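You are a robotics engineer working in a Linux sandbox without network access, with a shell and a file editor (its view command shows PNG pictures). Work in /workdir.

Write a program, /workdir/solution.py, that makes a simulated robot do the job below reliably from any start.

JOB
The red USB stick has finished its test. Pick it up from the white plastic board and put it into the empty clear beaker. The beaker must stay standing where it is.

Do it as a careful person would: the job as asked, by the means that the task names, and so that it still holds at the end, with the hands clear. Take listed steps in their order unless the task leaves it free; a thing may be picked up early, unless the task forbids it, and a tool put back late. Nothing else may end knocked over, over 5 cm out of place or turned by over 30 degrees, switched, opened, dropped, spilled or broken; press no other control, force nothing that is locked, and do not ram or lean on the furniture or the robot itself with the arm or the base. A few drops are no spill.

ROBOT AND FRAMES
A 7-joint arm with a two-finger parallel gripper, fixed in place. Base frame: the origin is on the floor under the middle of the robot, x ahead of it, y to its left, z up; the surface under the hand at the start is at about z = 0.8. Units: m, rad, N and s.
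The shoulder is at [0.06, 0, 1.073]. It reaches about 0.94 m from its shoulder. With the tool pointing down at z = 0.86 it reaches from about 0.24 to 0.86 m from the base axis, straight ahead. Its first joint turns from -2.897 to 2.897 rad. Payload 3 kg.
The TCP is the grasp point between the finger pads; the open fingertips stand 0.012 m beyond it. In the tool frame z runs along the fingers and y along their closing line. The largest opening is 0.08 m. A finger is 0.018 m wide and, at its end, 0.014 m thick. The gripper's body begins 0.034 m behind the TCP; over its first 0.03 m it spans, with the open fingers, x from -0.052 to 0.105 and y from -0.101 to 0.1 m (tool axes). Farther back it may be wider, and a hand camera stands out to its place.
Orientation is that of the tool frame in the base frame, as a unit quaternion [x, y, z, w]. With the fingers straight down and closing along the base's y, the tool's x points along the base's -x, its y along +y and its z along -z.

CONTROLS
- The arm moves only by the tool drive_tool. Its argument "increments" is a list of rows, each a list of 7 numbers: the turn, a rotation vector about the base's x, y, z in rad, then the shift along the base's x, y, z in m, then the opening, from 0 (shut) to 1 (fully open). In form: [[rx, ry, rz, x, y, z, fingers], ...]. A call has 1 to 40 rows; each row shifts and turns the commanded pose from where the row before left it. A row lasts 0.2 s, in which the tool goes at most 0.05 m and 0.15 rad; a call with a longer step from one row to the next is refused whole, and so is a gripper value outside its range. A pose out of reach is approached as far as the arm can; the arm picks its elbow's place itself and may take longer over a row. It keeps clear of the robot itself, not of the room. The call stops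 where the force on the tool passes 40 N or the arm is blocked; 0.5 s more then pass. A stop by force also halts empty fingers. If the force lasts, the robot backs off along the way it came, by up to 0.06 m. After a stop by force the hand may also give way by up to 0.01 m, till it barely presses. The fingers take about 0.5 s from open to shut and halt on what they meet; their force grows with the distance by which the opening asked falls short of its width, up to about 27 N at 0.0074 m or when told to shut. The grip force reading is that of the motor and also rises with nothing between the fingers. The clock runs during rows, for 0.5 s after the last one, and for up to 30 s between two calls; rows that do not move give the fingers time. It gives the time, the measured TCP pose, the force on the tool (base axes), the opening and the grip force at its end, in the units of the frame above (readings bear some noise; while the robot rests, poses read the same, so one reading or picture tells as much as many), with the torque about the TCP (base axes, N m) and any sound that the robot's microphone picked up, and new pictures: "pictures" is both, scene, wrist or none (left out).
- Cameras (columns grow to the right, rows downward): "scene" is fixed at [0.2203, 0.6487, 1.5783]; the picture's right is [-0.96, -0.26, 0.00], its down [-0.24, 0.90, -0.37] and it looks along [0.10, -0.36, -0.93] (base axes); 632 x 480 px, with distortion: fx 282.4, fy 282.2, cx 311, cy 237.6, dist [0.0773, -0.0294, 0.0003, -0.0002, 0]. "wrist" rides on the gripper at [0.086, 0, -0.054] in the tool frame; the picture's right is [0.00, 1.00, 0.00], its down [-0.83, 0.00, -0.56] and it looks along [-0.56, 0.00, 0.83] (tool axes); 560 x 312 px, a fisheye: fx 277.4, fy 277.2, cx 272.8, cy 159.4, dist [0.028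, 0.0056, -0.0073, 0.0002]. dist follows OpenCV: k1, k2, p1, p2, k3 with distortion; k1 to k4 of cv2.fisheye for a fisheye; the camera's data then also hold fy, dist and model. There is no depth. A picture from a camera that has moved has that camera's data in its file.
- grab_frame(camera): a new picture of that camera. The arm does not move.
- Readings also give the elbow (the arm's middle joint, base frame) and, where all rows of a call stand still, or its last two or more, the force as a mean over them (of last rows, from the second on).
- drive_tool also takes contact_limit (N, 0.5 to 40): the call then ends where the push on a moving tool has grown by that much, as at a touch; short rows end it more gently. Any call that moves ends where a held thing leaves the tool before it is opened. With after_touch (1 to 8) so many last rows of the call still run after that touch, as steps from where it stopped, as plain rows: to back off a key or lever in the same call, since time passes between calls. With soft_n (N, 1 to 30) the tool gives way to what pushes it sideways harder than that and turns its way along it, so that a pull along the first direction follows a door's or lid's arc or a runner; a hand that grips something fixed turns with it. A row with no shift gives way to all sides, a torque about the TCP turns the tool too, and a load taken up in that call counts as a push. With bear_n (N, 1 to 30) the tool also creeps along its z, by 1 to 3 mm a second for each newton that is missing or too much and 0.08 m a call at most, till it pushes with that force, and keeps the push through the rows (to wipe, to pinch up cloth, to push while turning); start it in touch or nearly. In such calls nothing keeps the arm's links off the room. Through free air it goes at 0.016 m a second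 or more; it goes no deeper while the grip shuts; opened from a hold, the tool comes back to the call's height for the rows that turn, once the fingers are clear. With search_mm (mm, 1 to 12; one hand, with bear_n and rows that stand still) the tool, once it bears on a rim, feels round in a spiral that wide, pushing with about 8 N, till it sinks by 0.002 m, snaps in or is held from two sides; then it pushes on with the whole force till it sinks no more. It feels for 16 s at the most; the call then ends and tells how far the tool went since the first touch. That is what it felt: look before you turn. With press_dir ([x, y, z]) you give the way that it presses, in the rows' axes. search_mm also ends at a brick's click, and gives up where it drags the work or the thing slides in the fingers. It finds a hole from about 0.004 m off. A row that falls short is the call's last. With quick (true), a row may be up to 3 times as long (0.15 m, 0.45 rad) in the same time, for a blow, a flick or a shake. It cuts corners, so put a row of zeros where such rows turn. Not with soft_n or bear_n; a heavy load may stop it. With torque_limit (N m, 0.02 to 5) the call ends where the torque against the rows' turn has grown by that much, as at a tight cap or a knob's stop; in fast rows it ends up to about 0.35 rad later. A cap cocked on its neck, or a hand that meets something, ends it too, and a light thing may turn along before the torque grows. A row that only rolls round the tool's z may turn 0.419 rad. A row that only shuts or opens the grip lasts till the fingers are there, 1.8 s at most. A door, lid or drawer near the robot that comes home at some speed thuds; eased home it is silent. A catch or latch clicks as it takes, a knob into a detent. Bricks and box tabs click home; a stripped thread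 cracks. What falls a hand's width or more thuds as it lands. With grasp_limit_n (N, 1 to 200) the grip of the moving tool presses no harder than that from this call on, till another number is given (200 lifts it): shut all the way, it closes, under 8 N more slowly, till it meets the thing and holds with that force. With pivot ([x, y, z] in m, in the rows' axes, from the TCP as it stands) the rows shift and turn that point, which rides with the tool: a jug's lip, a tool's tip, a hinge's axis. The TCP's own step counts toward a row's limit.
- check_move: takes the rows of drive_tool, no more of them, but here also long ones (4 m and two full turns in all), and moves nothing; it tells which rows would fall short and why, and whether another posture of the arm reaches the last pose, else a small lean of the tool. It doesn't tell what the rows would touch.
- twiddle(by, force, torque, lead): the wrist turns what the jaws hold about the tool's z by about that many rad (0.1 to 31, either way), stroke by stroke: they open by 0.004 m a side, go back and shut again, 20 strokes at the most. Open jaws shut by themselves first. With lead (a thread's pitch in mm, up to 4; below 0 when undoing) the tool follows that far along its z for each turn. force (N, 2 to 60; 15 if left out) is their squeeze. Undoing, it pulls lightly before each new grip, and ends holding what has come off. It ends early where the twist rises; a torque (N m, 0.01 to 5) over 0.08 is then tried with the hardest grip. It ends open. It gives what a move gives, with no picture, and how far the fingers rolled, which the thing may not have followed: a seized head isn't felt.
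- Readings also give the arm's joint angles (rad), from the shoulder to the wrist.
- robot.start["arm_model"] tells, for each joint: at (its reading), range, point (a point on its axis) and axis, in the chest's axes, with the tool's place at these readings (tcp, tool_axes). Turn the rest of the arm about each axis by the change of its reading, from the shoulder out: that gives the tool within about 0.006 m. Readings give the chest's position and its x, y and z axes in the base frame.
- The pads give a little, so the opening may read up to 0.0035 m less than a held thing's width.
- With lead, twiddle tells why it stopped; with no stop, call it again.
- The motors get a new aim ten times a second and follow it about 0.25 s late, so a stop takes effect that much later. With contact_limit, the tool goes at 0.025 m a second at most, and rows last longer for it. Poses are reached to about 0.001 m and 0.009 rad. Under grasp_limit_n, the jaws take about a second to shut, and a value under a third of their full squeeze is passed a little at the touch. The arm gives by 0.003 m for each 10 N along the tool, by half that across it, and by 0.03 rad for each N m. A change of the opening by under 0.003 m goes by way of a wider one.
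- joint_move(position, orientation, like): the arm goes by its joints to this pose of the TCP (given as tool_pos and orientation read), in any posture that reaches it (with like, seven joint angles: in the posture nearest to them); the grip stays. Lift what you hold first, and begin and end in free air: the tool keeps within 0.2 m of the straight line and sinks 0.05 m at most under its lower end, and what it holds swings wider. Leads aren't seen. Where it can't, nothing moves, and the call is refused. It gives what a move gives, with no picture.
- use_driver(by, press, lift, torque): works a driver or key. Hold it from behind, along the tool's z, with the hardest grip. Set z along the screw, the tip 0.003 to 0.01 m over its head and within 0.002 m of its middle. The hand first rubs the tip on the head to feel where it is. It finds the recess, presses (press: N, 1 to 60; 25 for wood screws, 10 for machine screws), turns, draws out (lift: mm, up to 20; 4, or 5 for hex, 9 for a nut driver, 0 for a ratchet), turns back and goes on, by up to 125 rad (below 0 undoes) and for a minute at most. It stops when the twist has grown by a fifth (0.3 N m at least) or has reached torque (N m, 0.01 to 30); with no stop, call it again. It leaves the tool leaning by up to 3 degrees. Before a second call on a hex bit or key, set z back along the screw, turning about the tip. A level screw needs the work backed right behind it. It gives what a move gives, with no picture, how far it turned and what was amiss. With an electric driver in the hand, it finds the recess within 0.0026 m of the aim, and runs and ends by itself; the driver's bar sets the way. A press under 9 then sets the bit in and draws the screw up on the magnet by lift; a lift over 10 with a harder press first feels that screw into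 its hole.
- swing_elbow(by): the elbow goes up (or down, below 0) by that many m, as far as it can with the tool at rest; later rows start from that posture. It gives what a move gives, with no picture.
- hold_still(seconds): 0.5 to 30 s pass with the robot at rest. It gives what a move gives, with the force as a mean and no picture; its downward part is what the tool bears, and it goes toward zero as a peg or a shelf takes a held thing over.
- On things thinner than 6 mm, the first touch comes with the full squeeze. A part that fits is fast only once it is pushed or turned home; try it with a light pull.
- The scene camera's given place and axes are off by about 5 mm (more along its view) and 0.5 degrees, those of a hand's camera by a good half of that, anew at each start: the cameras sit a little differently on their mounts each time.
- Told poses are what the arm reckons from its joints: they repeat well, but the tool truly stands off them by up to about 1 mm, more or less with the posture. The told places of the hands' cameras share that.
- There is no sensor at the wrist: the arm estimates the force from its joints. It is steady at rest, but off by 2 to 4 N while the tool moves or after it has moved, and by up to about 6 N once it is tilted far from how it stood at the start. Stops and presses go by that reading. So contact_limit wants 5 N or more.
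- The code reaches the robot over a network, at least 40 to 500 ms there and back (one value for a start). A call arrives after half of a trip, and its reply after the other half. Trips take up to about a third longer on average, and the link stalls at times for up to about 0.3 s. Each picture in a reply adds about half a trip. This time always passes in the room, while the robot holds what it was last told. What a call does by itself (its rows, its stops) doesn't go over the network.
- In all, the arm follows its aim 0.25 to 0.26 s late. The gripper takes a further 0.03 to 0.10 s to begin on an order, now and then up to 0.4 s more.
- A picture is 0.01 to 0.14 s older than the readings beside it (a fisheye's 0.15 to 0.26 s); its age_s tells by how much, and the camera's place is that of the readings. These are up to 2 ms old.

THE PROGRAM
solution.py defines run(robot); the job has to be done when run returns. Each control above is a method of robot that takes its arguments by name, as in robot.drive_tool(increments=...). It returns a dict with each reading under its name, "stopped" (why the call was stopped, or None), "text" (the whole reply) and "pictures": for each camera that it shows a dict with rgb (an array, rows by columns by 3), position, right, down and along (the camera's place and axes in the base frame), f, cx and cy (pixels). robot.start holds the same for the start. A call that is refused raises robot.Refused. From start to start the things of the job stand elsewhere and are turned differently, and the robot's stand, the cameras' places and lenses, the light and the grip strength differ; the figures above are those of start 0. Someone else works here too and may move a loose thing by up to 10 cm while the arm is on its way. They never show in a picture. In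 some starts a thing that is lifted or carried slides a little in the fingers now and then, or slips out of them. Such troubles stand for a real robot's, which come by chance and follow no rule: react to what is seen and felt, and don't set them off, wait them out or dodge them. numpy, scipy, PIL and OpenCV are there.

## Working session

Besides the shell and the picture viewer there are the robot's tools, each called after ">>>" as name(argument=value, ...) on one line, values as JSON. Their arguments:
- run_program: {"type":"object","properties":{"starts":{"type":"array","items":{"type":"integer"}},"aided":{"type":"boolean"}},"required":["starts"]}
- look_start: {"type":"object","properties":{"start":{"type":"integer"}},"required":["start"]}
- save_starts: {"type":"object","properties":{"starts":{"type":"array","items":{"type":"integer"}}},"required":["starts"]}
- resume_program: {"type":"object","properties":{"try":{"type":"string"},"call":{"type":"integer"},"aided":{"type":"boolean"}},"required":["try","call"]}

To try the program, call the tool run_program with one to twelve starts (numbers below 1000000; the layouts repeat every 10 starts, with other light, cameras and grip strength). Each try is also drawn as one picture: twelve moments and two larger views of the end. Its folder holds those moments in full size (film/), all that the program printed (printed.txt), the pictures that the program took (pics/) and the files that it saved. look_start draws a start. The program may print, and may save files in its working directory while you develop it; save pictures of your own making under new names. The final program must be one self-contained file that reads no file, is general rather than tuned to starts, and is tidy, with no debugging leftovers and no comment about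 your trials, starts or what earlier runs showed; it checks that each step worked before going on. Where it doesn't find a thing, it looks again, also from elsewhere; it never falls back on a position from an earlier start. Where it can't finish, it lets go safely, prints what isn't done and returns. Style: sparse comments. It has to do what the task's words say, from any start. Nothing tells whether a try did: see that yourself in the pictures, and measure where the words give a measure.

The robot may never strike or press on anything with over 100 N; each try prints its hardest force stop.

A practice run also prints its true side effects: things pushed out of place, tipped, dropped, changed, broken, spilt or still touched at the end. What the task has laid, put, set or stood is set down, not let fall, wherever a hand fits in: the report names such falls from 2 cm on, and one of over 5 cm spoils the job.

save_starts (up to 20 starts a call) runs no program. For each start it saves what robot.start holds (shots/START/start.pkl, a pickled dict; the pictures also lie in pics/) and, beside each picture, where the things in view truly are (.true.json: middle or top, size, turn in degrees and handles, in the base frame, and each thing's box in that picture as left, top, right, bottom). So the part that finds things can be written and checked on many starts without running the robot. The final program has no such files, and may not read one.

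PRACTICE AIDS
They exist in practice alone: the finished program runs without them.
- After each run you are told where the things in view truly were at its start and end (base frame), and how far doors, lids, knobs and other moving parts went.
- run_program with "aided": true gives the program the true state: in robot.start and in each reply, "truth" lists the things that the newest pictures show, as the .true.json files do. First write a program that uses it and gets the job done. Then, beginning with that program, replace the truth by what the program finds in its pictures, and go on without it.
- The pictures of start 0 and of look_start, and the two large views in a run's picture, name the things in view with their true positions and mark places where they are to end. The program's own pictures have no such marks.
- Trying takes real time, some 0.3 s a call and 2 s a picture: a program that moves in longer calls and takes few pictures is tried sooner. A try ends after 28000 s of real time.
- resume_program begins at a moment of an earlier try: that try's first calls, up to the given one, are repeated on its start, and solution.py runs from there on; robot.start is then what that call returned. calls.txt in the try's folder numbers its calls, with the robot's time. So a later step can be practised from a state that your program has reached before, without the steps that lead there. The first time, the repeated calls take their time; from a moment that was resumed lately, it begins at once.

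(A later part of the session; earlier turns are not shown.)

```bash
cd /workdir; wc -l core.py; awk 'length>120' core.py; sed -n '1,85p' core.py; echo ...; sed -n '/^class Arm/,$p' core.py
```

```text
718 core.py
        points = cv2.findNonZero((cv2.resize(np.where(near, patch - edge, -0.1), None, fx=4, fy=4) > 0).astype(np.uint8))
        return Stick(guess.points(x[:3] * spread[:3]), guess.axes @ Rotation.from_rotvec(x[3:] * spread[3:]).as_matrix())
            guess = Stick(np.array([x / 1000, y / 1000, level]), Rotation.from_euler("z", yaw, degrees=True).as_matrix())
        found = sorted((item for view in self.views for item in find_rims(view, middle, 0.6)), key=lambda item: -item[0])
"""Picks the red USB stick off the board and puts it into the clear beaker."""
from itertools import product
from typing import NamedTuple

import cv2
import numpy as np
from scipy.optimize import least_squares
from scipy.spatial.transform import Rotation

TABLE_Z, BOARD_THICKNESS = 0.80, 0.013
BEAKER_HEIGHT, RIM_RADIUS = 0.094, 0.0345
BODY_LENGTH, BODY_WIDTH, THICKNESS, PLUG_LENGTH = 0.0435, 0.0194, 0.008, 0.013

SHOULDER = np.array([0.06, 0.0, 1.073])
WRIST_BACK, WRIST_ASIDE, WRIST_REACH = 0.207, 0.088, 0.712
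FINGERTIP, FINGER_HALF_WIDTH, FULL_OPENING, USUAL_OPENING = 0.012, 0.009, 0.08, 0.048
PAD_CORNER = np.array([0.009, -0.0016, 0.0092])
TURN_RANGE = (1.3, 6.55)  # yaw less azimuth that the last joint allows
LAST_BEARING = 1.7  # farther round stands the pole
TRAVEL_Z, LOOK_Z = TABLE_Z + 0.15, TABLE_Z + 0.18
SURE = 0.06  # most doubt with which a red thing counts as the stick
UP = np.array([0.0, 0.0, 1.0])


class Failure(Exception):
    pass


def heading(angle):
    return np.array([np.cos(angle), np.sin(angle), 0.0])


def wrap(angle):
    return (angle + np.pi) % (2 * np.pi) - np.pi


def azimuth(point):
    return np.arctan2(point[1] - SHOULDER[1], point[0] - SHOULDER[0])


def apart(a, b):
    return np.hypot(a[0] - b[0], a[1] - b[1])


def at_height(pose, z):
    return np.r_[pose[:2], z, pose[3:]]


def tool_axes(yaw, tilt):
    """The camera's side faces yaw; a positive tilt raises it and points the fingers that way."""
    x = np.cos(tilt) * heading(yaw) + np.sin(tilt) * UP
    z = np.sin(tilt) * heading(yaw) - np.cos(tilt) * UP
    return np.column_stack([x, np.cross(z, x), z])


def stretch(pose):
    """Distance from the shoulder to the wrist for a pose [x, y, z, yaw, tilt]."""
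    fingers = tool_axes(*pose[3:])[:, 2]
    flange = pose[:3] - WRIST_BACK * fingers - SHOULDER
    along = flange @ fingers
    return np.hypot(along, np.linalg.norm(flange - along * fingers) - WRIST_ASIDE)


def yaws_like(yaw, point, period):
    turns = yaw - azimuth(point) + period * np.arange(-5, 6)
    return turns[(turns > TURN_RANGE[0]) & (turns < TURN_RANGE[1])] + azimuth(point)


def box_points(*sides):
    return np.stack(np.meshgrid(*(np.linspace(*side) for side in sides)), -1).reshape(-1, 3)


HAND = np.vstack([box_points((-0.032, 0.105, 11), (-0.101, 0.101, 15), (-0.034, -0.034, 1)),
                  box_points((-0.052, 0.105, 12), (-0.101, 0.101, 15), (-0.094, -0.054, 3))])


def clearance(pose, opening, rim):
    """Gap between the beaker and those parts of the hand that are lower than its rim."""
    half = opening / 2 + 0.02
    fingers = box_points((-0.012, 0.012, 2), (-half, half, 7), (-0.034, FINGERTIP, 2))
    points = pose[:3] + np.vstack([HAND, fingers]) @ tool_axes(*pose[3:]).T
    return apart(points[points[:, 2] < rim[2] + 0.01].T, rim).min(initial=1) - RIM_RADIUS


class View:
...
class Arm:
    """Moves the tool through poses [x, y, z, yaw, tilt] and keeps the hand camera calibrated."""

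    def __init__(self, robot):
        self.robot, self.state = robot, robot.start
        self.opening = USUAL_OPENING
        self.mount, self.mount_match = np.zeros(6), 0.88
        camera = robot.start["pictures"]["wrist"]
        self.camera_place = (camera["position"] - self.position) @ self.rotation
        self.camera_axes = {k: camera[k] @ self.rotation for k in ("right", "down", "along")}

    @property
    def position(self):
        return np.array(self.state["tool_pos"], float)

    @property
    def rotation(self):
        return Rotation.from_quat(self.state["orientation"]).as_matrix()

    @property
    def pose(self):
        x, y, _ = self.rotation.T
        rough = azimuth(self.position) + np.pi - self.state["joint angles"][6]
        return np.r_[self.position, rough + wrap(np.arctan2(y[0], -y[1]) - rough), np.arcsin(x[2])]

    @property
    def holding(self):
        return self.opening == 0 and self.state["grip_width"] > 0.005

    def rows(self, poses, step, turn):
        rows, last, rotation = [], self.pose, self.rotation
        for pose in poses:
            change = pose - last
            count = int(max(np.linalg.norm(change[:3]) / step, np.linalg.norm(change[3:]) / turn)) + 1
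            for k in range(1, count + 1):
                before, rotation = rotation, tool_axes(*(last + change * k / count)[3:])
                spin = Rotation.from_matrix(rotation @ before.T).as_rotvec()
                rows.append(np.r_[spin, change[:3] / count, self.opening / FULL_OPENING].tolist())
            last = pose
        return rows

    def go(self, *poses, step=0.035, **options):
        """True if the last pose was reached without a stop."""
        rows = self.rows(poses, step, 0.11)
        for first in range(0, len(rows), 40):
            self.state = self.robot.drive_tool(increments=rows[first:first + 40], **options)
            if self.state["stopped"]:
                return False
        return np.linalg.norm(self.position - poses[-1][:3]) < 0.005

    def route(self, pose):
        """Up, across above everything on the table, and no lower than that at the end."""
        return [at_height(p, max(p[2], TRAVEL_Z)) for p in (self.pose, pose)]

    def reaches(self, pose):
        rows = self.rows([*self.route(pose), pose], 0.15, 0.5)
        return "would fall short" not in self.robot.check_move(increments=rows)

    def travel(self, pose):
        """Goes to a pose from above, feeling its way where it is low."""
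        if apart(self.pose, pose) > 0.02 or abs(self.pose - pose)[3:].max() > 0.25 or pose[2] >= TRAVEL_Z:
            if not self.go(*self.route(pose)):
                return False
        return pose[2] >= TRAVEL_Z or self.go(pose, contact_limit=10)

    def touch(self, lowest):
        """Creeps down; True if the tool met something on the way."""
        return not self.go(at_height(self.pose, lowest), step=0.001, contact_limit=6)

    def rest(self, **options):
        self.state = self.robot.drive_tool(increments=[[0] * 6 + [self.opening / FULL_OPENING]], **options)

    def grip(self, opening):
        self.opening = opening
        self.rest()

    def look(self):
        self.rest(pictures="wrist")
        picture = {**self.state["pictures"]["wrist"], "position": self.position + self.rotation @ self.camera_place,
                   **{k: self.rotation @ axis for k, axis in self.camera_axes.items()}}
        if self.opening == USUAL_OPENING:
            mount, match = find_mount(picture, self.position, self.rotation, self.state["grip_width"])
            if match > self.mount_match:
                self.mount, self.mount_match = mount, match
        return View(picture, self.mount)

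    def overview(self):
        return View(self.robot.grab_frame(camera="scene")["pictures"]["scene"])

    def take_posture(self, joints):
        start = self.robot.start
        model = start["arm_model"]
        point, rotation = np.array(model["tcp"]), Rotation.from_quat(start["orientation"])
        for i in reversed(range(7)):
            turn = Rotation.from_rotvec(np.multiply(model["axis"][i], joints[i] - model["at"][i]))
            point, rotation = model["point"][i] + turn.apply(point - model["point"][i]), turn * rotation
        try:
            self.state = self.robot.joint_move(position=(point + start["chest position"]).tolist(),
                                               orientation=rotation.as_quat().tolist(), like=list(map(float, joints)))
        except self.robot.Refused:
            return False
        return not self.state["stopped"]

    def unfold(self, bearing):
        """Brings the elbow up; a forearm that is caught behind the stand's pole is first raised over it."""
        ready = [bearing, -0.1, 0, 2.0, 0, 1.2, 0]
        if self.take_posture(ready):
            return
        for swing in (0.4, -0.4, 0.7):
            aside = azimuth(self.position) + swing
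            self.take_posture(self.state["joint angles"] + swing * np.eye(7)[0])
            self.take_posture([aside, -0.5, 0, 0.95, 0, 1.3, 0])
            if self.take_posture([bearing, -0.5, 0, 0.95, 0, 1.3, 0]):
                self.take_posture([bearing, -0.8, 0, 2.1, 0, 1.5, 0])
            if self.take_posture(ready):
                return
        raise Failure("the arm cannot swing over the table")


class Job:
    def __init__(self, robot):
        self.arm = Arm(robot)
        self.views = [View(picture) for picture in robot.start["pictures"].values()]
        guesses, sure = self.stick_guesses(), self.stick_guesses(SURE)
        self.last_seen = guesses[0] if guesses else self.arm.position
        self.free_spot = sure[0] if sure else None
        self.rim_sights = []
        self.grasped = self.held = None
        self.grasp_tilt = 0
        self.missed = []

    def look(self):
        self.views = [self.arm.look()]
        return self.views[0]

    def hover(self, point, z, turn, tilt=0.0):
        """Goes over a point, or as near to that as the arm reaches with ease."""
        pose = np.r_[point[:2], z, azimuth(point) + turn, tilt]
        while stretch(pose) > WRIST_REACH - 0.02:
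            pose[:3] -= 0.01 * heading(azimuth(point))
        self.arm.travel(pose)

    def present_turn(self):
        return np.clip(self.arm.pose[3] - azimuth(self.arm.position), *TURN_RANGE)

    def search(self, name, guesses, confirm, around):
        """Tries what the latest pictures suggest, then new pictures from ever further off."""
        bearing = azimuth(around)
        lookouts = [(around, 0.25, 2.3), (around, 0.33, 4.3)]
        lookouts += [(SHOULDER + 0.52 * heading(min(bearing + swing, LAST_BEARING)), 0.35, np.pi)
                     for swing in (0, -0.7, 0.7, -1.4, 1.4)]
        for lookout in [None] + lookouts:
            if lookout:
                point, height, turn = lookout
                self.hover(point, TABLE_Z + height, turn)
                self.views = [self.look(), self.arm.overview()]
            for guess in guesses()[:2]:
                result = confirm(guess)
                if result is not None:
                    return result
        raise Failure(f"the {name} was not found")

    def stick_guesses(self, limit=0.3):
        found = sorted((item for view in self.views for item in lying_sticks(view)), key=lambda item: item[0])
        return [stick.centre for doubt, stick in found if doubt < limit and apart(stick.centre, SHOULDER) < 1]

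    def stick_in_view(self):
        for doubt, stick in lying_sticks(self.look()):
            if doubt < SURE and abs(stick.centre[2] - TABLE_Z - 0.012) < 0.02:
                self.last_seen = stick.centre
                return stick
        return None

    def confirm_stick(self, guess):
        for turn in (self.present_turn(), 4.7):
            self.hover(guess, LOOK_Z - 0.01, turn)
            stick = self.stick_in_view()
            if stick:
                return stick
        return None

    def find_stick(self):
        stick = self.search("red USB stick", self.stick_guesses, self.confirm_stick, self.last_seen)
        if self.free_spot is None:
            self.free_spot = stick.centre
        return stick

    @property
    def rim(self):
        pictures, pixels = zip(*self.rim_sights)
        return triangulate([View(picture, self.arm.mount) for picture in pictures], pixels)

    def rim_guesses(self):
        middle = at_height(self.last_seen, TABLE_Z + BEAKER_HEIGHT)
        found = sorted((item for view in self.views for item in find_rims(view, middle, 0.6)), key=lambda item: -item[0])
        return [centre for score, centre in found if score > 0.38 and apart(centre, SHOULDER) < 1]

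    def confirm_rim(self, guess):
        """Sights the rim from opposite sides, which cancels most of the camera's error."""
        sights = []
        for turn in sorted((2.1, 2.1 + np.pi), key=lambda turn: abs(turn - self.present_turn())):
            self.hover(guess, LOOK_Z, turn)
            view = self.look()
            score, centre = find_rims(view, guess, 0.12)[0]
            centre, share = trace_rim(view, centre)
            if score < 0.4 or share < 0.4 or sights and apart(centre, guess) > 0.025:
                return None
            sights.append((view.picture, view.project(centre)))
            guess = centre
        return sights

    def find_beaker(self):
        around = self.rim if self.rim_sights else self.last_seen
        self.rim_sights = self.search("beaker", self.rim_guesses, self.confirm_rim, around)

    def beaker_stands_still(self, view):
        rim = self.rim
        score, centre = find_rims(view, rim, 0.006)[0]
        centre, share = trace_rim(view, centre)
        return min(score, share) > 0.25 and apart(centre, rim) < 0.006

    def awkwardness(self, pose, opening, rim):
        """Cost of a low pose for stretching the arm and crowding the beaker; infinite if unsafe."""
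        reach = max(stretch(pose), stretch(at_height(pose, TRAVEL_Z)))
        gap = clearance(pose, opening, rim) if reach < WRIST_REACH else 0
        if gap < 0.004:
            return np.inf
        return 10 * max(reach - WRIST_REACH + 0.02, 0) + 15 * max(0.025 - gap, 0)

    def plan_grasp(self, stick):
        """The plainest grasp that can be reached: the pose at touch-down and the opening."""
        plans, rim, present = [], self.rim, self.arm.pose[3]
        floor = stick.centre[2] - THICKNESS / 2
        for skew in np.arange(-5, 7) * np.pi / 12:
            opening = min(USUAL_OPENING + 0.04 * abs(np.sin(skew)), FULL_OPENING)
            yaws = yaws_like(stick.yaw + skew, stick.centre, np.pi)
            for yaw, tilt, shift in product(yaws, (0, 0.2, 0.4, 0.6, -0.25), (0, -0.01, 0.018)):
                z = floor + FINGERTIP * np.cos(tilt) + FINGER_HALF_WIDTH * abs(np.sin(tilt))
                pose = np.r_[(stick.middle + (0.002 + shift) * stick.axes[:, 0])[:2], z, yaw, tilt]
                repeats = sum(apart(pose, old) < 0.015 and abs(np.sin(yaw - old[3])) < 0.2 for old in self.missed)
                cost = abs(skew) + abs(tilt) + 60 * abs(shift) + 0.03 * abs(yaw - present) + 0.2 * repeats
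                plans.append((cost + self.awkwardness(pose, opening, rim), pose, opening))
        for cost, pose, opening in sorted(plans, key=lambda plan: plan[0])[:25]:
            if cost < np.inf and self.arm.reaches(pose):
                return pose, opening
        raise Failure("the stick lies where the hand cannot get at it")

    def approach(self, pose, height):
        if self.arm.travel(pose + [0, 0, height, 0, 0]):
            return True
        self.missed.append(pose)
        self.withdraw()
        self.find_beaker()
        return False

    def line_up(self, stick):
        """Follows the stick until it is seen right under the fingers; None if it is lost."""
        for _ in range(6):
            aim = stick
            stick = self.approach(self.plan_grasp(aim)[0], 0.045) and self.stick_in_view()
            if not stick:
                return None
            if apart(stick.middle, aim.middle) < 0.012 and abs(np.sin(stick.yaw - aim.yaw)) < 0.2:
                return stick
        return None

    def pick(self, stick):
        arm = self.arm
        stick = self.line_up(stick)
        if not stick:
            return False
        pose, arm.opening = self.plan_grasp(stick)
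        if not self.approach(pose, 0.01):
            return False
        view = self.look()
        if not any(apart(view.on_level(o, stick.centre[2]).mean(0), stick.centre) < 0.015 for o in red_outlines(view)):
            return False
        if arm.touch(pose[2] - 0.018):
            arm.grip(0)
        if not arm.holding:
            self.missed.append(pose)
            return False
        along = heading(pose[3]) * np.sign(np.cos(stick.yaw - pose[3]))
        centre = arm.position + along * ((stick.centre - arm.position) @ along) + UP * (stick.centre[2] - pose[2])
        squared = Stick(centre, np.column_stack([along, np.cross(UP, along), UP]))
        self.grasped = self.held = squared.seen_from(arm.position, arm.rotation)
        self.grasp_tilt = pose[4]
        arm.go(at_height(arm.pose, TRAVEL_Z), step=0.02)
        return arm.holding

    def see_hold(self, view):
        """Updates how the stick sits between the fingers; False if it is not seen there."""
        frame = self.arm.position, self.arm.rotation
        guess = self.grasped.carried_by(*frame)
        spread = np.array([0.004, 0.002, 0.002, 0.03, 0.06, 0.05])
        fits = [fit_stick(view, outline, guess, spread) for outline in red_outlines(view)
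                if apart(outline.mean(0), view.project(guess.centre)) < 60]
        stick, misfit = min(fits, key=lambda fit: fit[1], default=(None, np.inf))
        if misfit < 0.025:
            self.held = stick.seen_from(*frame)
        return misfit < 0.1

    def hold_fits_beaker(self):
        return self.arm.state["grip_width"] < BODY_WIDTH + 0.003 and abs(self.held.middle[0]) < 0.011

    def drop_pose(self, yaw, tilt, nudge=0.0):
        """The pose that has the whole stick centred in the beaker, just below its rim."""
        rim = self.rim
        place = rim + nudge * heading(yaw) - tool_axes(yaw, tilt) @ self.held.middle
        return np.r_[place[:2], rim[2] - 0.005, yaw, tilt]

    def plan_drop(self):
        bearing = azimuth(self.rim)
        turn = np.clip(self.arm.pose[3] - bearing, TURN_RANGE[0] + 0.2, TURN_RANGE[1] - 0.2)
        for turn, tilt in [(turn, 0), (np.pi, 0), (2 * np.pi, 0.2), (2 * np.pi, 0.4)]:
            pose = self.drop_pose(bearing + turn, tilt)
            if stretch(pose) < WRIST_REACH and self.arm.reaches(pose):
                return bearing + turn, tilt
        raise Failure("the beaker is out of reach")

    def put_in(self):
        """Carries the stick over and lowers it, checking hold and beaker; lets go only inside the rim."""
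        arm = self.arm
        if not self.hold_fits_beaker():
            return self.set_down()
        attitude = self.plan_drop()
        arm.travel(at_height(self.drop_pose(*attitude), TRAVEL_Z))
        above = 0.036 + BODY_LENGTH / 2 * abs((tool_axes(*attitude) @ self.held.axes)[2, 0])
        for nudge in (None, 0, 0.003, -0.003):
            view = self.look()
            if not arm.holding:
                return None
            if not (self.see_hold(view) and self.hold_fits_beaker()):
                return self.set_down()
            if not self.beaker_stands_still(view):
                break
            if nudge is not None:
                pose = self.drop_pose(*attitude, nudge)
                inside = arm.go(at_height(pose, arm.position[2]), pose, step=0.002, contact_limit=6)
                if inside and self.beaker_stands_still(self.look()):
                    return arm.grip(BODY_WIDTH + 0.005)
            arm.go(self.drop_pose(*attitude) + [0, 0, above, 0, 0], step=0.006, contact_limit=10)
        return self.find_beaker()

    def set_down(self):
        """Lays the stick back on the board, as level as it was picked up."""
        arm, rim = self.arm, self.rim
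        z = TABLE_Z + BOARD_THICKNESS + FINGERTIP
        opening = np.clip(arm.state["grip_width"] + 0.015, USUAL_OPENING, FULL_OPENING)
        yaws = yaws_like(arm.pose[3], self.free_spot, np.pi / 5)
        pose = min((np.r_[self.free_spot[:2], z, yaw, self.grasp_tilt] for yaw in yaws),
                   key=lambda pose: self.awkwardness(pose, opening, rim) + 0.03 * abs(pose[3] - arm.pose[3]))
        arm.travel(pose + [0, 0, 0.02, 0, 0])
        if arm.holding:
            arm.touch(z - 0.018)
        arm.grip(opening)

    def withdraw(self):
        arm = self.arm
        arm.go(at_height(arm.pose, max(arm.position[2], LOOK_Z)), step=0.02)
        if not arm.holding:
            arm.grip(USUAL_OPENING)

    def look_into_beaker(self):
        self.hover(self.rim, LOOK_Z + 0.02, self.present_turn(), 0.55)
        return self.look()

    def stick_is_in_beaker(self):
        view = self.look_into_beaker()
        if not self.beaker_stands_still(view):
            self.find_beaker()
            view = self.look_into_beaker()
        patches = (view.on_level(outline, TABLE_Z + 0.01) for outline in red_outlines(view))
        return any(apart(points.mean(0), self.rim) < 0.025 and 0.015 < np.ptp(points, axis=0).max() < 0.06
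                   for points in patches)

    def do(self):
        arm, first_views = self.arm, self.views
        arm.unfold(min(azimuth(self.last_seen), LAST_BEARING))
        self.find_beaker()
        self.views = self.views + first_views
        for _ in range(12):
            if not arm.holding:
                stick = self.find_stick()
                if apart(stick.middle, self.rim) < RIM_RADIUS / 2:
                    return
                if not self.pick(stick):
                    self.withdraw()
                    continue
            self.put_in()
            if not arm.holding:
                self.last_seen = arm.position
                self.withdraw()
                if self.stick_is_in_beaker():
                    return
        raise Failure("the stick could not be got into the beaker")


def run(robot):
    job = Job(robot)
    try:
        job.do()
        print("Done: the red USB stick lies in the beaker.")
    except (Failure, robot.Refused) as reason:
        if job.arm.holding:
            job.set_down()
        job.withdraw()
        print("Not done:", reason)
```

```bash
cd /workdir && cat core.py | sed -n 1,380p
```

```text
"""Picks the red USB stick off the board and puts it into the clear beaker."""
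from itertools import product
from typing import NamedTuple

import cv2
import numpy as np
from scipy.optimize import least_squares
from scipy.spatial.transform import Rotation

TABLE_Z, BOARD_THICKNESS = 0.80, 0.013
BEAKER_HEIGHT, RIM_RADIUS = 0.094, 0.0345
BODY_LENGTH, BODY_WIDTH, THICKNESS, PLUG_LENGTH = 0.0435, 0.0194, 0.008, 0.013

SHOULDER = np.array([0.06, 0.0, 1.073])
WRIST_BACK, WRIST_ASIDE, WRIST_REACH = 0.207, 0.088, 0.712
FINGERTIP, FINGER_HALF_WIDTH, FULL_OPENING, USUAL_OPENING = 0.012, 0.009, 0.08, 0.048
PAD_CORNER = np.array([0.009, -0.0016, 0.0092])
TURN_RANGE = (1.3, 6.55)  # yaw less azimuth that the last joint allows
LAST_BEARING = 1.7  # farther round stands the pole
TRAVEL_Z, LOOK_Z = TABLE_Z + 0.15, TABLE_Z + 0.18
SURE = 0.06  # most doubt with which a red thing counts as the stick
UP = np.array([0.0, 0.0, 1.0])


class Failure(Exception):
    pass


def heading(angle):
    return np.array([np.cos(angle), np.sin(angle), 0.0])


def wrap(angle):
    return (angle + np.pi) % (2 * np.pi) - np.pi


def azimuth(point):
    return np.arctan2(point[1] - SHOULDER[1], point[0] - SHOULDER[0])


def apart(a, b):
    return np.hypot(a[0] - b[0], a[1] - b[1])


def at_height(pose, z):
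    return np.r_[pose[:2], z, pose[3:]]


def tool_axes(yaw, tilt):
    """The camera's side faces yaw; a positive tilt raises it and points the fingers that way."""
    x = np.cos(tilt) * heading(yaw) + np.sin(tilt) * UP
    z = np.sin(tilt) * heading(yaw) - np.cos(tilt) * UP
    return np.column_stack([x, np.cross(z, x), z])


def stretch(pose):
    """Distance from the shoulder to the wrist for a pose [x, y, z, yaw, tilt]."""
    fingers = tool_axes(*pose[3:])[:, 2]
    flange = pose[:3] - WRIST_BACK * fingers - SHOULDER
    along = flange @ fingers
    return np.hypot(along, np.linalg.norm(flange - along * fingers) - WRIST_ASIDE)


def yaws_like(yaw, point, period):
    turns = yaw - azimuth(point) + period * np.arange(-5, 6)
    return turns[(turns > TURN_RANGE[0]) & (turns < TURN_RANGE[1])] + azimuth(point)


def box_points(*sides):
    return np.stack(np.meshgrid(*(np.linspace(*side) for side in sides)), -1).reshape(-1, 3)


HAND = np.vstack([box_points((-0.032, 0.105, 11), (-0.101, 0.101, 15), (-0.034, -0.034, 1)),
                  box_points((-0.052, 0.105, 12), (-0.101, 0.101, 15), (-0.094, -0.054, 3))])


def clearance(pose, opening, rim):
    """Gap between the beaker and those parts of the hand that are lower than its rim."""
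    half = opening / 2 + 0.02
    fingers = box_points((-0.012, 0.012, 2), (-half, half, 7), (-0.034, FINGERTIP, 2))
    points = pose[:3] + np.vstack([HAND, fingers]) @ tool_axes(*pose[3:]).T
    return apart(points[points[:, 2] < rim[2] + 0.01].T, rim).min(initial=1) - RIM_RADIUS


class View:
    """A picture with its camera model; mount is a small shift and turn in the camera's own axes."""

    def __init__(self, picture, mount=np.zeros(6)):
        self.picture = picture
        self.rgb = np.ascontiguousarray(picture["rgb"], np.uint8)
        axes = np.array([picture[k] for k in ("right", "down", "along")], float)
        self.position = np.array(picture["position"], float) + mount[:3] @ axes
        self.axes = Rotation.from_rotvec(mount[3:]).as_matrix() @ axes
        self.focal = np.array([picture["f"], picture.get("fy", picture["f"])], float)
        self.centre = np.array([picture["cx"], picture["cy"]], float)
        k = picture.get("dist", np.zeros(4))
        if picture.get("model") == "fisheye":
            t = self.angles = np.linspace(0, 1.3, 1500)
            self.radii = t * (1 + k[0] * t**2 + k[1] * t**4 + k[2] * t**6 + k[3] * t**8)
        else:
            self.angles = np.linspace(0, 1.05, 1500)
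            t = np.tan(self.angles)
            self.radii = t * (1 + k[0] * t**2 + k[1] * t**4)

    def project(self, points):
        v = (np.asarray(points) - self.position) @ self.axes.T
        side = np.hypot(v[..., 0], v[..., 1]) + 1e-12
        radius = np.interp(np.arctan2(side, v[..., 2]), self.angles, self.radii, right=10)
        return v[..., :2] * (radius / side)[..., None] * self.focal + self.centre

    def rays(self, pixels):
        q = (np.asarray(pixels, float) - self.centre) / self.focal
        radius = np.linalg.norm(q, axis=-1, keepdims=True) + 1e-12
        angle = np.interp(radius, self.radii, self.angles)
        return np.concatenate([q / radius * np.sin(angle), np.cos(angle)], -1) @ self.axes

    def on_level(self, pixels, z):
        rays = self.rays(pixels)
        return self.position + rays * (z - self.position[2]) / np.minimum(rays[..., 2:], -0.02)

    def sample(self, image, points):
        """The image's values at a 2D array of base-frame points; NaN outside the picture."""
        pixels = self.project(points).astype(np.float32)
        return cv2.remap(image.astype(np.float32), pixels, None, cv2.INTER_LINEAR, borderValue=(np.nan,) * 4)

    def log_grey(self):
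        return np.log(cv2.GaussianBlur(self.rgb.astype(np.float32).mean(2), (0, 0), 0.6) + 12)

    def redness(self):
        red, green, blue = np.moveaxis(self.rgb.astype(np.float32), -1, 0)
        orange = np.maximum(green - blue - 0.2 * red, 0)
        return (red - np.maximum(green, blue) - orange) / (red + 20)


def triangulate(views, pixels):
    across = [np.eye(3) - np.outer(ray, ray) for ray in map(View.rays, views, pixels)]
    return np.linalg.solve(sum(across), sum(a @ view.position for a, view in zip(across, views)))


def find_mount(picture, position, rotation, opening):
    """The hand camera's mounting error, from the corners of the two black finger pads, and how well they matched."""
    view = View(picture)
    outward, back = np.meshgrid(*[np.arange(-130, 131) * 0.0001] * 2)
    pattern = np.ones((65, 75), np.float32)
    pattern[25:, 25:] = 0
    corners, pixels, match = [], [], 1.0
    for side in (-1, 1):
        corner = (PAD_CORNER + [0, opening / 2, 0]) * [1, side, 1]
        patch = position + (corner + np.dstack([0 * back, side * outward, -back])) @ rotation.T
        scores = cv2.matchTemplate(np.nan_to_num(view.sample(view.rgb.mean(2), patch)), pattern, cv2.TM_CCOEFF_NORMED)
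        _, score, _, (j, i) = cv2.minMaxLoc(scores)
        corners.append(position + rotation @ corner)
        pixels.append(view.project(patch[i + 25, j + 25]))
        match = min(match, score)
    spread = np.array([0.003, 0.003, 0.005, 0.005, 0.005, 0.005])
    fit = least_squares(lambda m: np.r_[(View(picture, m).project(corners) - pixels).ravel() / 0.4, m / spread],
                        np.zeros(6), x_scale=0.001)
    return fit.x, match if fit.cost < 8 else 0


def find_rims(view, middle, span):
    """Thin dark rings of the beaker's size at middle's height, as (score, centre), best first."""
    cell, count = 0.0015, 48
    pad = int(RIM_RADIUS / cell) + 6
    steps = np.arange(-int(span / cell) - pad, int(span / cell) + pad + 1) * cell
    x, y = np.meshgrid(steps, steps, indexing="ij")
    grid = middle + np.dstack([x, y, 0 * x])
    plan = view.sample(view.log_grey(), grid)
    size = len(steps) - 2 * pad
    score = np.zeros((size, size), np.float32)

    def shifted(angle, offset):
        i, j = pad + np.rint(heading(angle)[:2] * (RIM_RADIUS / cell + offset)).astype(int)
        return plan[i:i + size, j:j + size]

    for a in np.arange(count) * 2 * np.pi / count:
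        dip = np.minimum(shifted(a, -3), shifted(a, 3)) - np.minimum(shifted(a, -0.5), shifted(a, 0.5))
        score += np.nan_to_num(np.clip(dip / 0.12, -0.5, 1)) / count
    found = []
    for _ in range(3):
        i, j = np.unravel_index(score.argmax(), score.shape)
        found.append((float(score[i, j]), grid[i + pad, j + pad]))
        score[max(i - 20, 0):i + 20, max(j - 20, 0):j + 20] = -1
    return found


def trace_rim(view, centre):
    """The exact centre of the ring near centre, and the share of the ring that was seen."""
    gap = 12
    offsets = np.arange(-20 - gap, 21 + gap) * 0.00025
    spokes = np.array([heading(a) for a in np.arange(120) * np.pi / 60])
    profile = view.sample(view.log_grey(), centre + spokes[:, None] * (RIM_RADIUS + offsets)[:, None])
    profile = cv2.GaussianBlur(profile, (13, 1), 2.0)
    dip = np.nan_to_num(np.minimum(profile[:, :-2 * gap], profile[:, 2 * gap:]) - profile[:, gap:-gap])
    points = (spokes * (RIM_RADIUS + offsets[gap:-gap][dip.argmax(1), None]))[dip.max(1) > 0.06]
    if len(points) < 12:
        return centre, 0
    fit = least_squares(lambda x: apart(points.T, x) - x[2], [0, 0, RIM_RADIUS],
                        loss="cauchy", f_scale=0.0006, x_scale=0.001)
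    return centre + [*fit.x[:2], 0], np.sum(abs(fit.fun) < 0.0012) / len(spokes)


class Stick(NamedTuple):
    """Centre of the red body, and axes whose x points away from the plug."""
    centre: np.ndarray
    axes: np.ndarray

    @property
    def middle(self):
        return self.centre - self.axes[:, 0] * PLUG_LENGTH / 2

    @property
    def yaw(self):
        return np.arctan2(self.axes[1, 0], self.axes[0, 0])

    def points(self, local):
        return self.centre + local @ self.axes.T

    def seen_from(self, position, rotation):
        return Stick((self.centre - position) @ rotation, rotation.T @ self.axes)

    def carried_by(self, position, rotation):
        return Stick(position + rotation @ self.centre, rotation @ self.axes)


def body_points(edge=0.0015):
    """Surface points of the stick's body, which is rounder at the end away from the plug."""
    points = []
    for out in map(heading, np.radians(np.arange(5, 360, 10))):
        corner = 0.0077 if out[0] > 0 else 0.003
        core = np.array([BODY_LENGTH / 2 - corner, BODY_WIDTH / 2 - corner, THICKNESS / 2 - edge])
        for slope in np.radians([-70, -25, 25, 70]):
            bulge = out * (corner - edge + edge * np.cos(slope)) + UP * edge * np.sin(slope)
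            points.append(np.sign(out + slope * UP) * core + bulge)
    return np.array(points)


BODY = body_points()
COMPASS = np.array([heading(a) for a in np.arange(24) * np.pi / 12])


def red_outlines(view):
    """Convex outlines, in pixels, of the red (not orange) patches in a picture."""
    red = view.redness()
    _, labels, boxes, _ = cv2.connectedComponentsWithStats((red > 0.4).astype(np.uint8))
    for label in np.flatnonzero(boxes[1:, 4] >= 8) + 1:
        left, top, width, height, area = boxes[label]
        pad = max(width, height) // 2 + 3
        left, top = max(left - pad, 0), max(top - pad, 0)
        window = np.s_[top:top + height + 2 * pad, left:left + width + 2 * pad]
        patch, core = red[window], labels[window] == label
        level, ground = np.percentile(patch[core], 80), np.percentile(patch, 25)
        r, g, b = np.median(view.rgb[window][core & (patch >= level)], axis=0)
        if level < max(0.5, ground + 0.3) or g - b > 0.15 * (r - b):
            continue
        faintest = max(ground + 0.15, min(np.sqrt(area) / 130, 0.4))
        _, parts = cv2.connectedComponents((patch > faintest).astype(np.uint8))
        near = cv2.dilate((parts == parts.flat[(patch * core).argmax()]).astype(np.uint8), np.ones((3, 3)))
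        # An edge at half the local peak keeps the thin strips beside the label.
        edge = np.maximum((cv2.dilate(patch, np.ones((5, 5))) + ground) / 2, faintest)
        points = cv2.findNonZero((cv2.resize(np.where(near, patch - edge, -0.1), None, fx=4, fy=4) > 0).astype(np.uint8))
        if points is not None:
            yield (cv2.convexHull(points)[:, 0] + 0.5) / 4 - 0.5 + [left, top]


def fit_stick(view, outline, guess, spread):
    """Shifts and turns guess (spread: how freely, in its own axes) onto the outline; gives the misfit too."""
    def extent(pixels):
        return (pixels @ COMPASS[:, :2].T).max(0)

    def moved(x):
        return Stick(guess.points(x[:3] * spread[:3]), guess.axes @ Rotation.from_rotvec(x[3:] * spread[3:]).as_matrix())

    seen = extent(outline)
    fit = least_squares(lambda x: np.r_[extent(view.project(moved(x).points(BODY))) - seen, x],
                        np.zeros(6), loss="soft_l1", max_nfev=30)
    size = np.ptp(view.project(guess.points(BODY)), axis=0).max()
    return moved(fit.x), np.sqrt(np.mean(fit.fun**2)) / size


def plug_evidence(view, stick):
    """How much the -x end looks like the plug's: a pale label before it and edges beyond it."""
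    square = box_points((-1, 1, 13), (-1, 1, 13), (0, 0, 1)).reshape(13, 13, 3)
    label = square * 0.004 + [-0.013, 0, THICKNESS / 2]
    plug = square * [0.004, 0.009, 0] + [-BODY_LENGTH / 2 - 0.007, 0, 0.002]
    edges = np.diff(view.sample(view.log_grey(), stick.points(plug)), axis=0)
    return np.nan_to_num(4 * abs(edges).mean() - view.sample(view.redness(), stick.points(label)).mean())


def lying_sticks(view):
    """Red things of the stick's size that lie on pale ground, as (doubt, stick), likeliest first."""
    found = []
    level = TABLE_Z + BOARD_THICKNESS + THICKNESS / 2
    for outline in red_outlines(view):
        (x, y), (a, b), angle = cv2.minAreaRect((view.on_level(outline, level)[:, :2] * 1000).astype(np.float32))
        if not (22 < max(a, b) < 80 and 9 < min(a, b) < 45):
            continue
        fits = []
        for yaw in angle + 90 * (b > a) + np.array([0, 180]):
            guess = Stick(np.array([x / 1000, y / 1000, level]), Rotation.from_euler("z", yaw, degrees=True).as_matrix())
            fits.append(fit_stick(view, outline, guess, np.array([0.05, 0.05, 0.005, 0, 0, 1])))
        stick, misfit = max(fits, key=lambda fit: plug_evidence(view, fit[0]) - 10 * fit[1])
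        inside = stick.points(COMPASS * [0.009, 0.005, 0] + [0.007, 0, 0.003])[None]
        ground = view.sample(view.rgb.min(2), stick.points(COMPASS * [0.045, 0.03, 0])[None])
        solid = np.mean(view.sample(view.redness(), inside) > 0.45)
        pale = np.mean(ground > 0.5 * np.median(view.sample(view.rgb[..., 0], inside)))
        found.append((misfit + 0.15 * (1 - solid) + 0.06 * (1 - pale), stick))
    return sorted(found, key=lambda item: item[0])


class Arm:
    """Moves the tool through poses [x, y, z, yaw, tilt] and keeps the hand camera calibrated."""

    def __init__(self, robot):
        self.robot, self.state = robot, robot.start
        self.opening = USUAL_OPENING
        self.mount, self.mount_match = np.zeros(6), 0.88
        camera = robot.start["pictures"]["wrist"]
        self.camera_place = (camera["position"] - self.position) @ self.rotation
        self.camera_axes = {k: camera[k] @ self.rotation for k in ("right", "down", "along")}

    @property
    def position(self):
        return np.array(self.state["tool_pos"], float)

    @property
    def rotation(self):
        return Rotation.from_quat(self.state["orientation"]).as_matrix()

    @property
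    def pose(self):
        x, y, _ = self.rotation.T
        rough = azimuth(self.position) + np.pi - self.state["joint angles"][6]
        return np.r_[self.position, rough + wrap(np.arctan2(y[0], -y[1]) - rough), np.arcsin(x[2])]

    @property
    def holding(self):
        return self.opening == 0 and self.state["grip_width"] > 0.005

    def rows(self, poses, step, turn):
        rows, last, rotation = [], self.pose, self.rotation
        for pose in poses:
            change = pose - last
            count = int(max(np.linalg.norm(change[:3]) / step, np.linalg.norm(change[3:]) / turn)) + 1
            for k in range(1, count + 1):
                before, rotation = rotation, tool_axes(*(last + change * k / count)[3:])
                spin = Rotation.from_matrix(rotation @ before.T).as_rotvec()
                rows.append(np.r_[spin, change[:3] / count, self.opening / FULL_OPENING].tolist())
            last = pose
        return rows

    def go(self, *poses, step=0.035, **options):
        """True if the last pose was reached without a stop."""
        rows = self.rows(poses, step, 0.11)
        for first in range(0, len(rows), 40):
            self.state = self.robot.drive_tool(increments=rows[first:first + 40], **options)
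            if self.state["stopped"]:
                return False
        return np.linalg.norm(self.position - poses[-1][:3]) < 0.005

    def route(self, pose):
        """Up, across above everything on the table, and no lower than that at the end."""
        return [at_height(p, max(p[2], TRAVEL_Z)) for p in (self.pose, pose)]

    def reaches(self, pose):
        rows = self.rows([*self.route(pose), pose], 0.15, 0.5)
        return "would fall short" not in self.robot.check_move(increments=rows)

    def travel(self, pose):
        """Goes to a pose from above, feeling its way where it is low."""
        if apart(self.pose, pose) > 0.02 or abs(self.pose - pose)[3:].max() > 0.25 or pose[2] >= TRAVEL_Z:
            if not self.go(*self.route(pose)):
                return False
        return pose[2] >= TRAVEL_Z or self.go(pose, contact_limit=10)

    def touch(self, lowest):
        """Creeps down; True if the tool met something on the way."""
        return not self.go(at_height(self.pose, lowest), step=0.001, contact_limit=6)

    def rest(self, **options):
```

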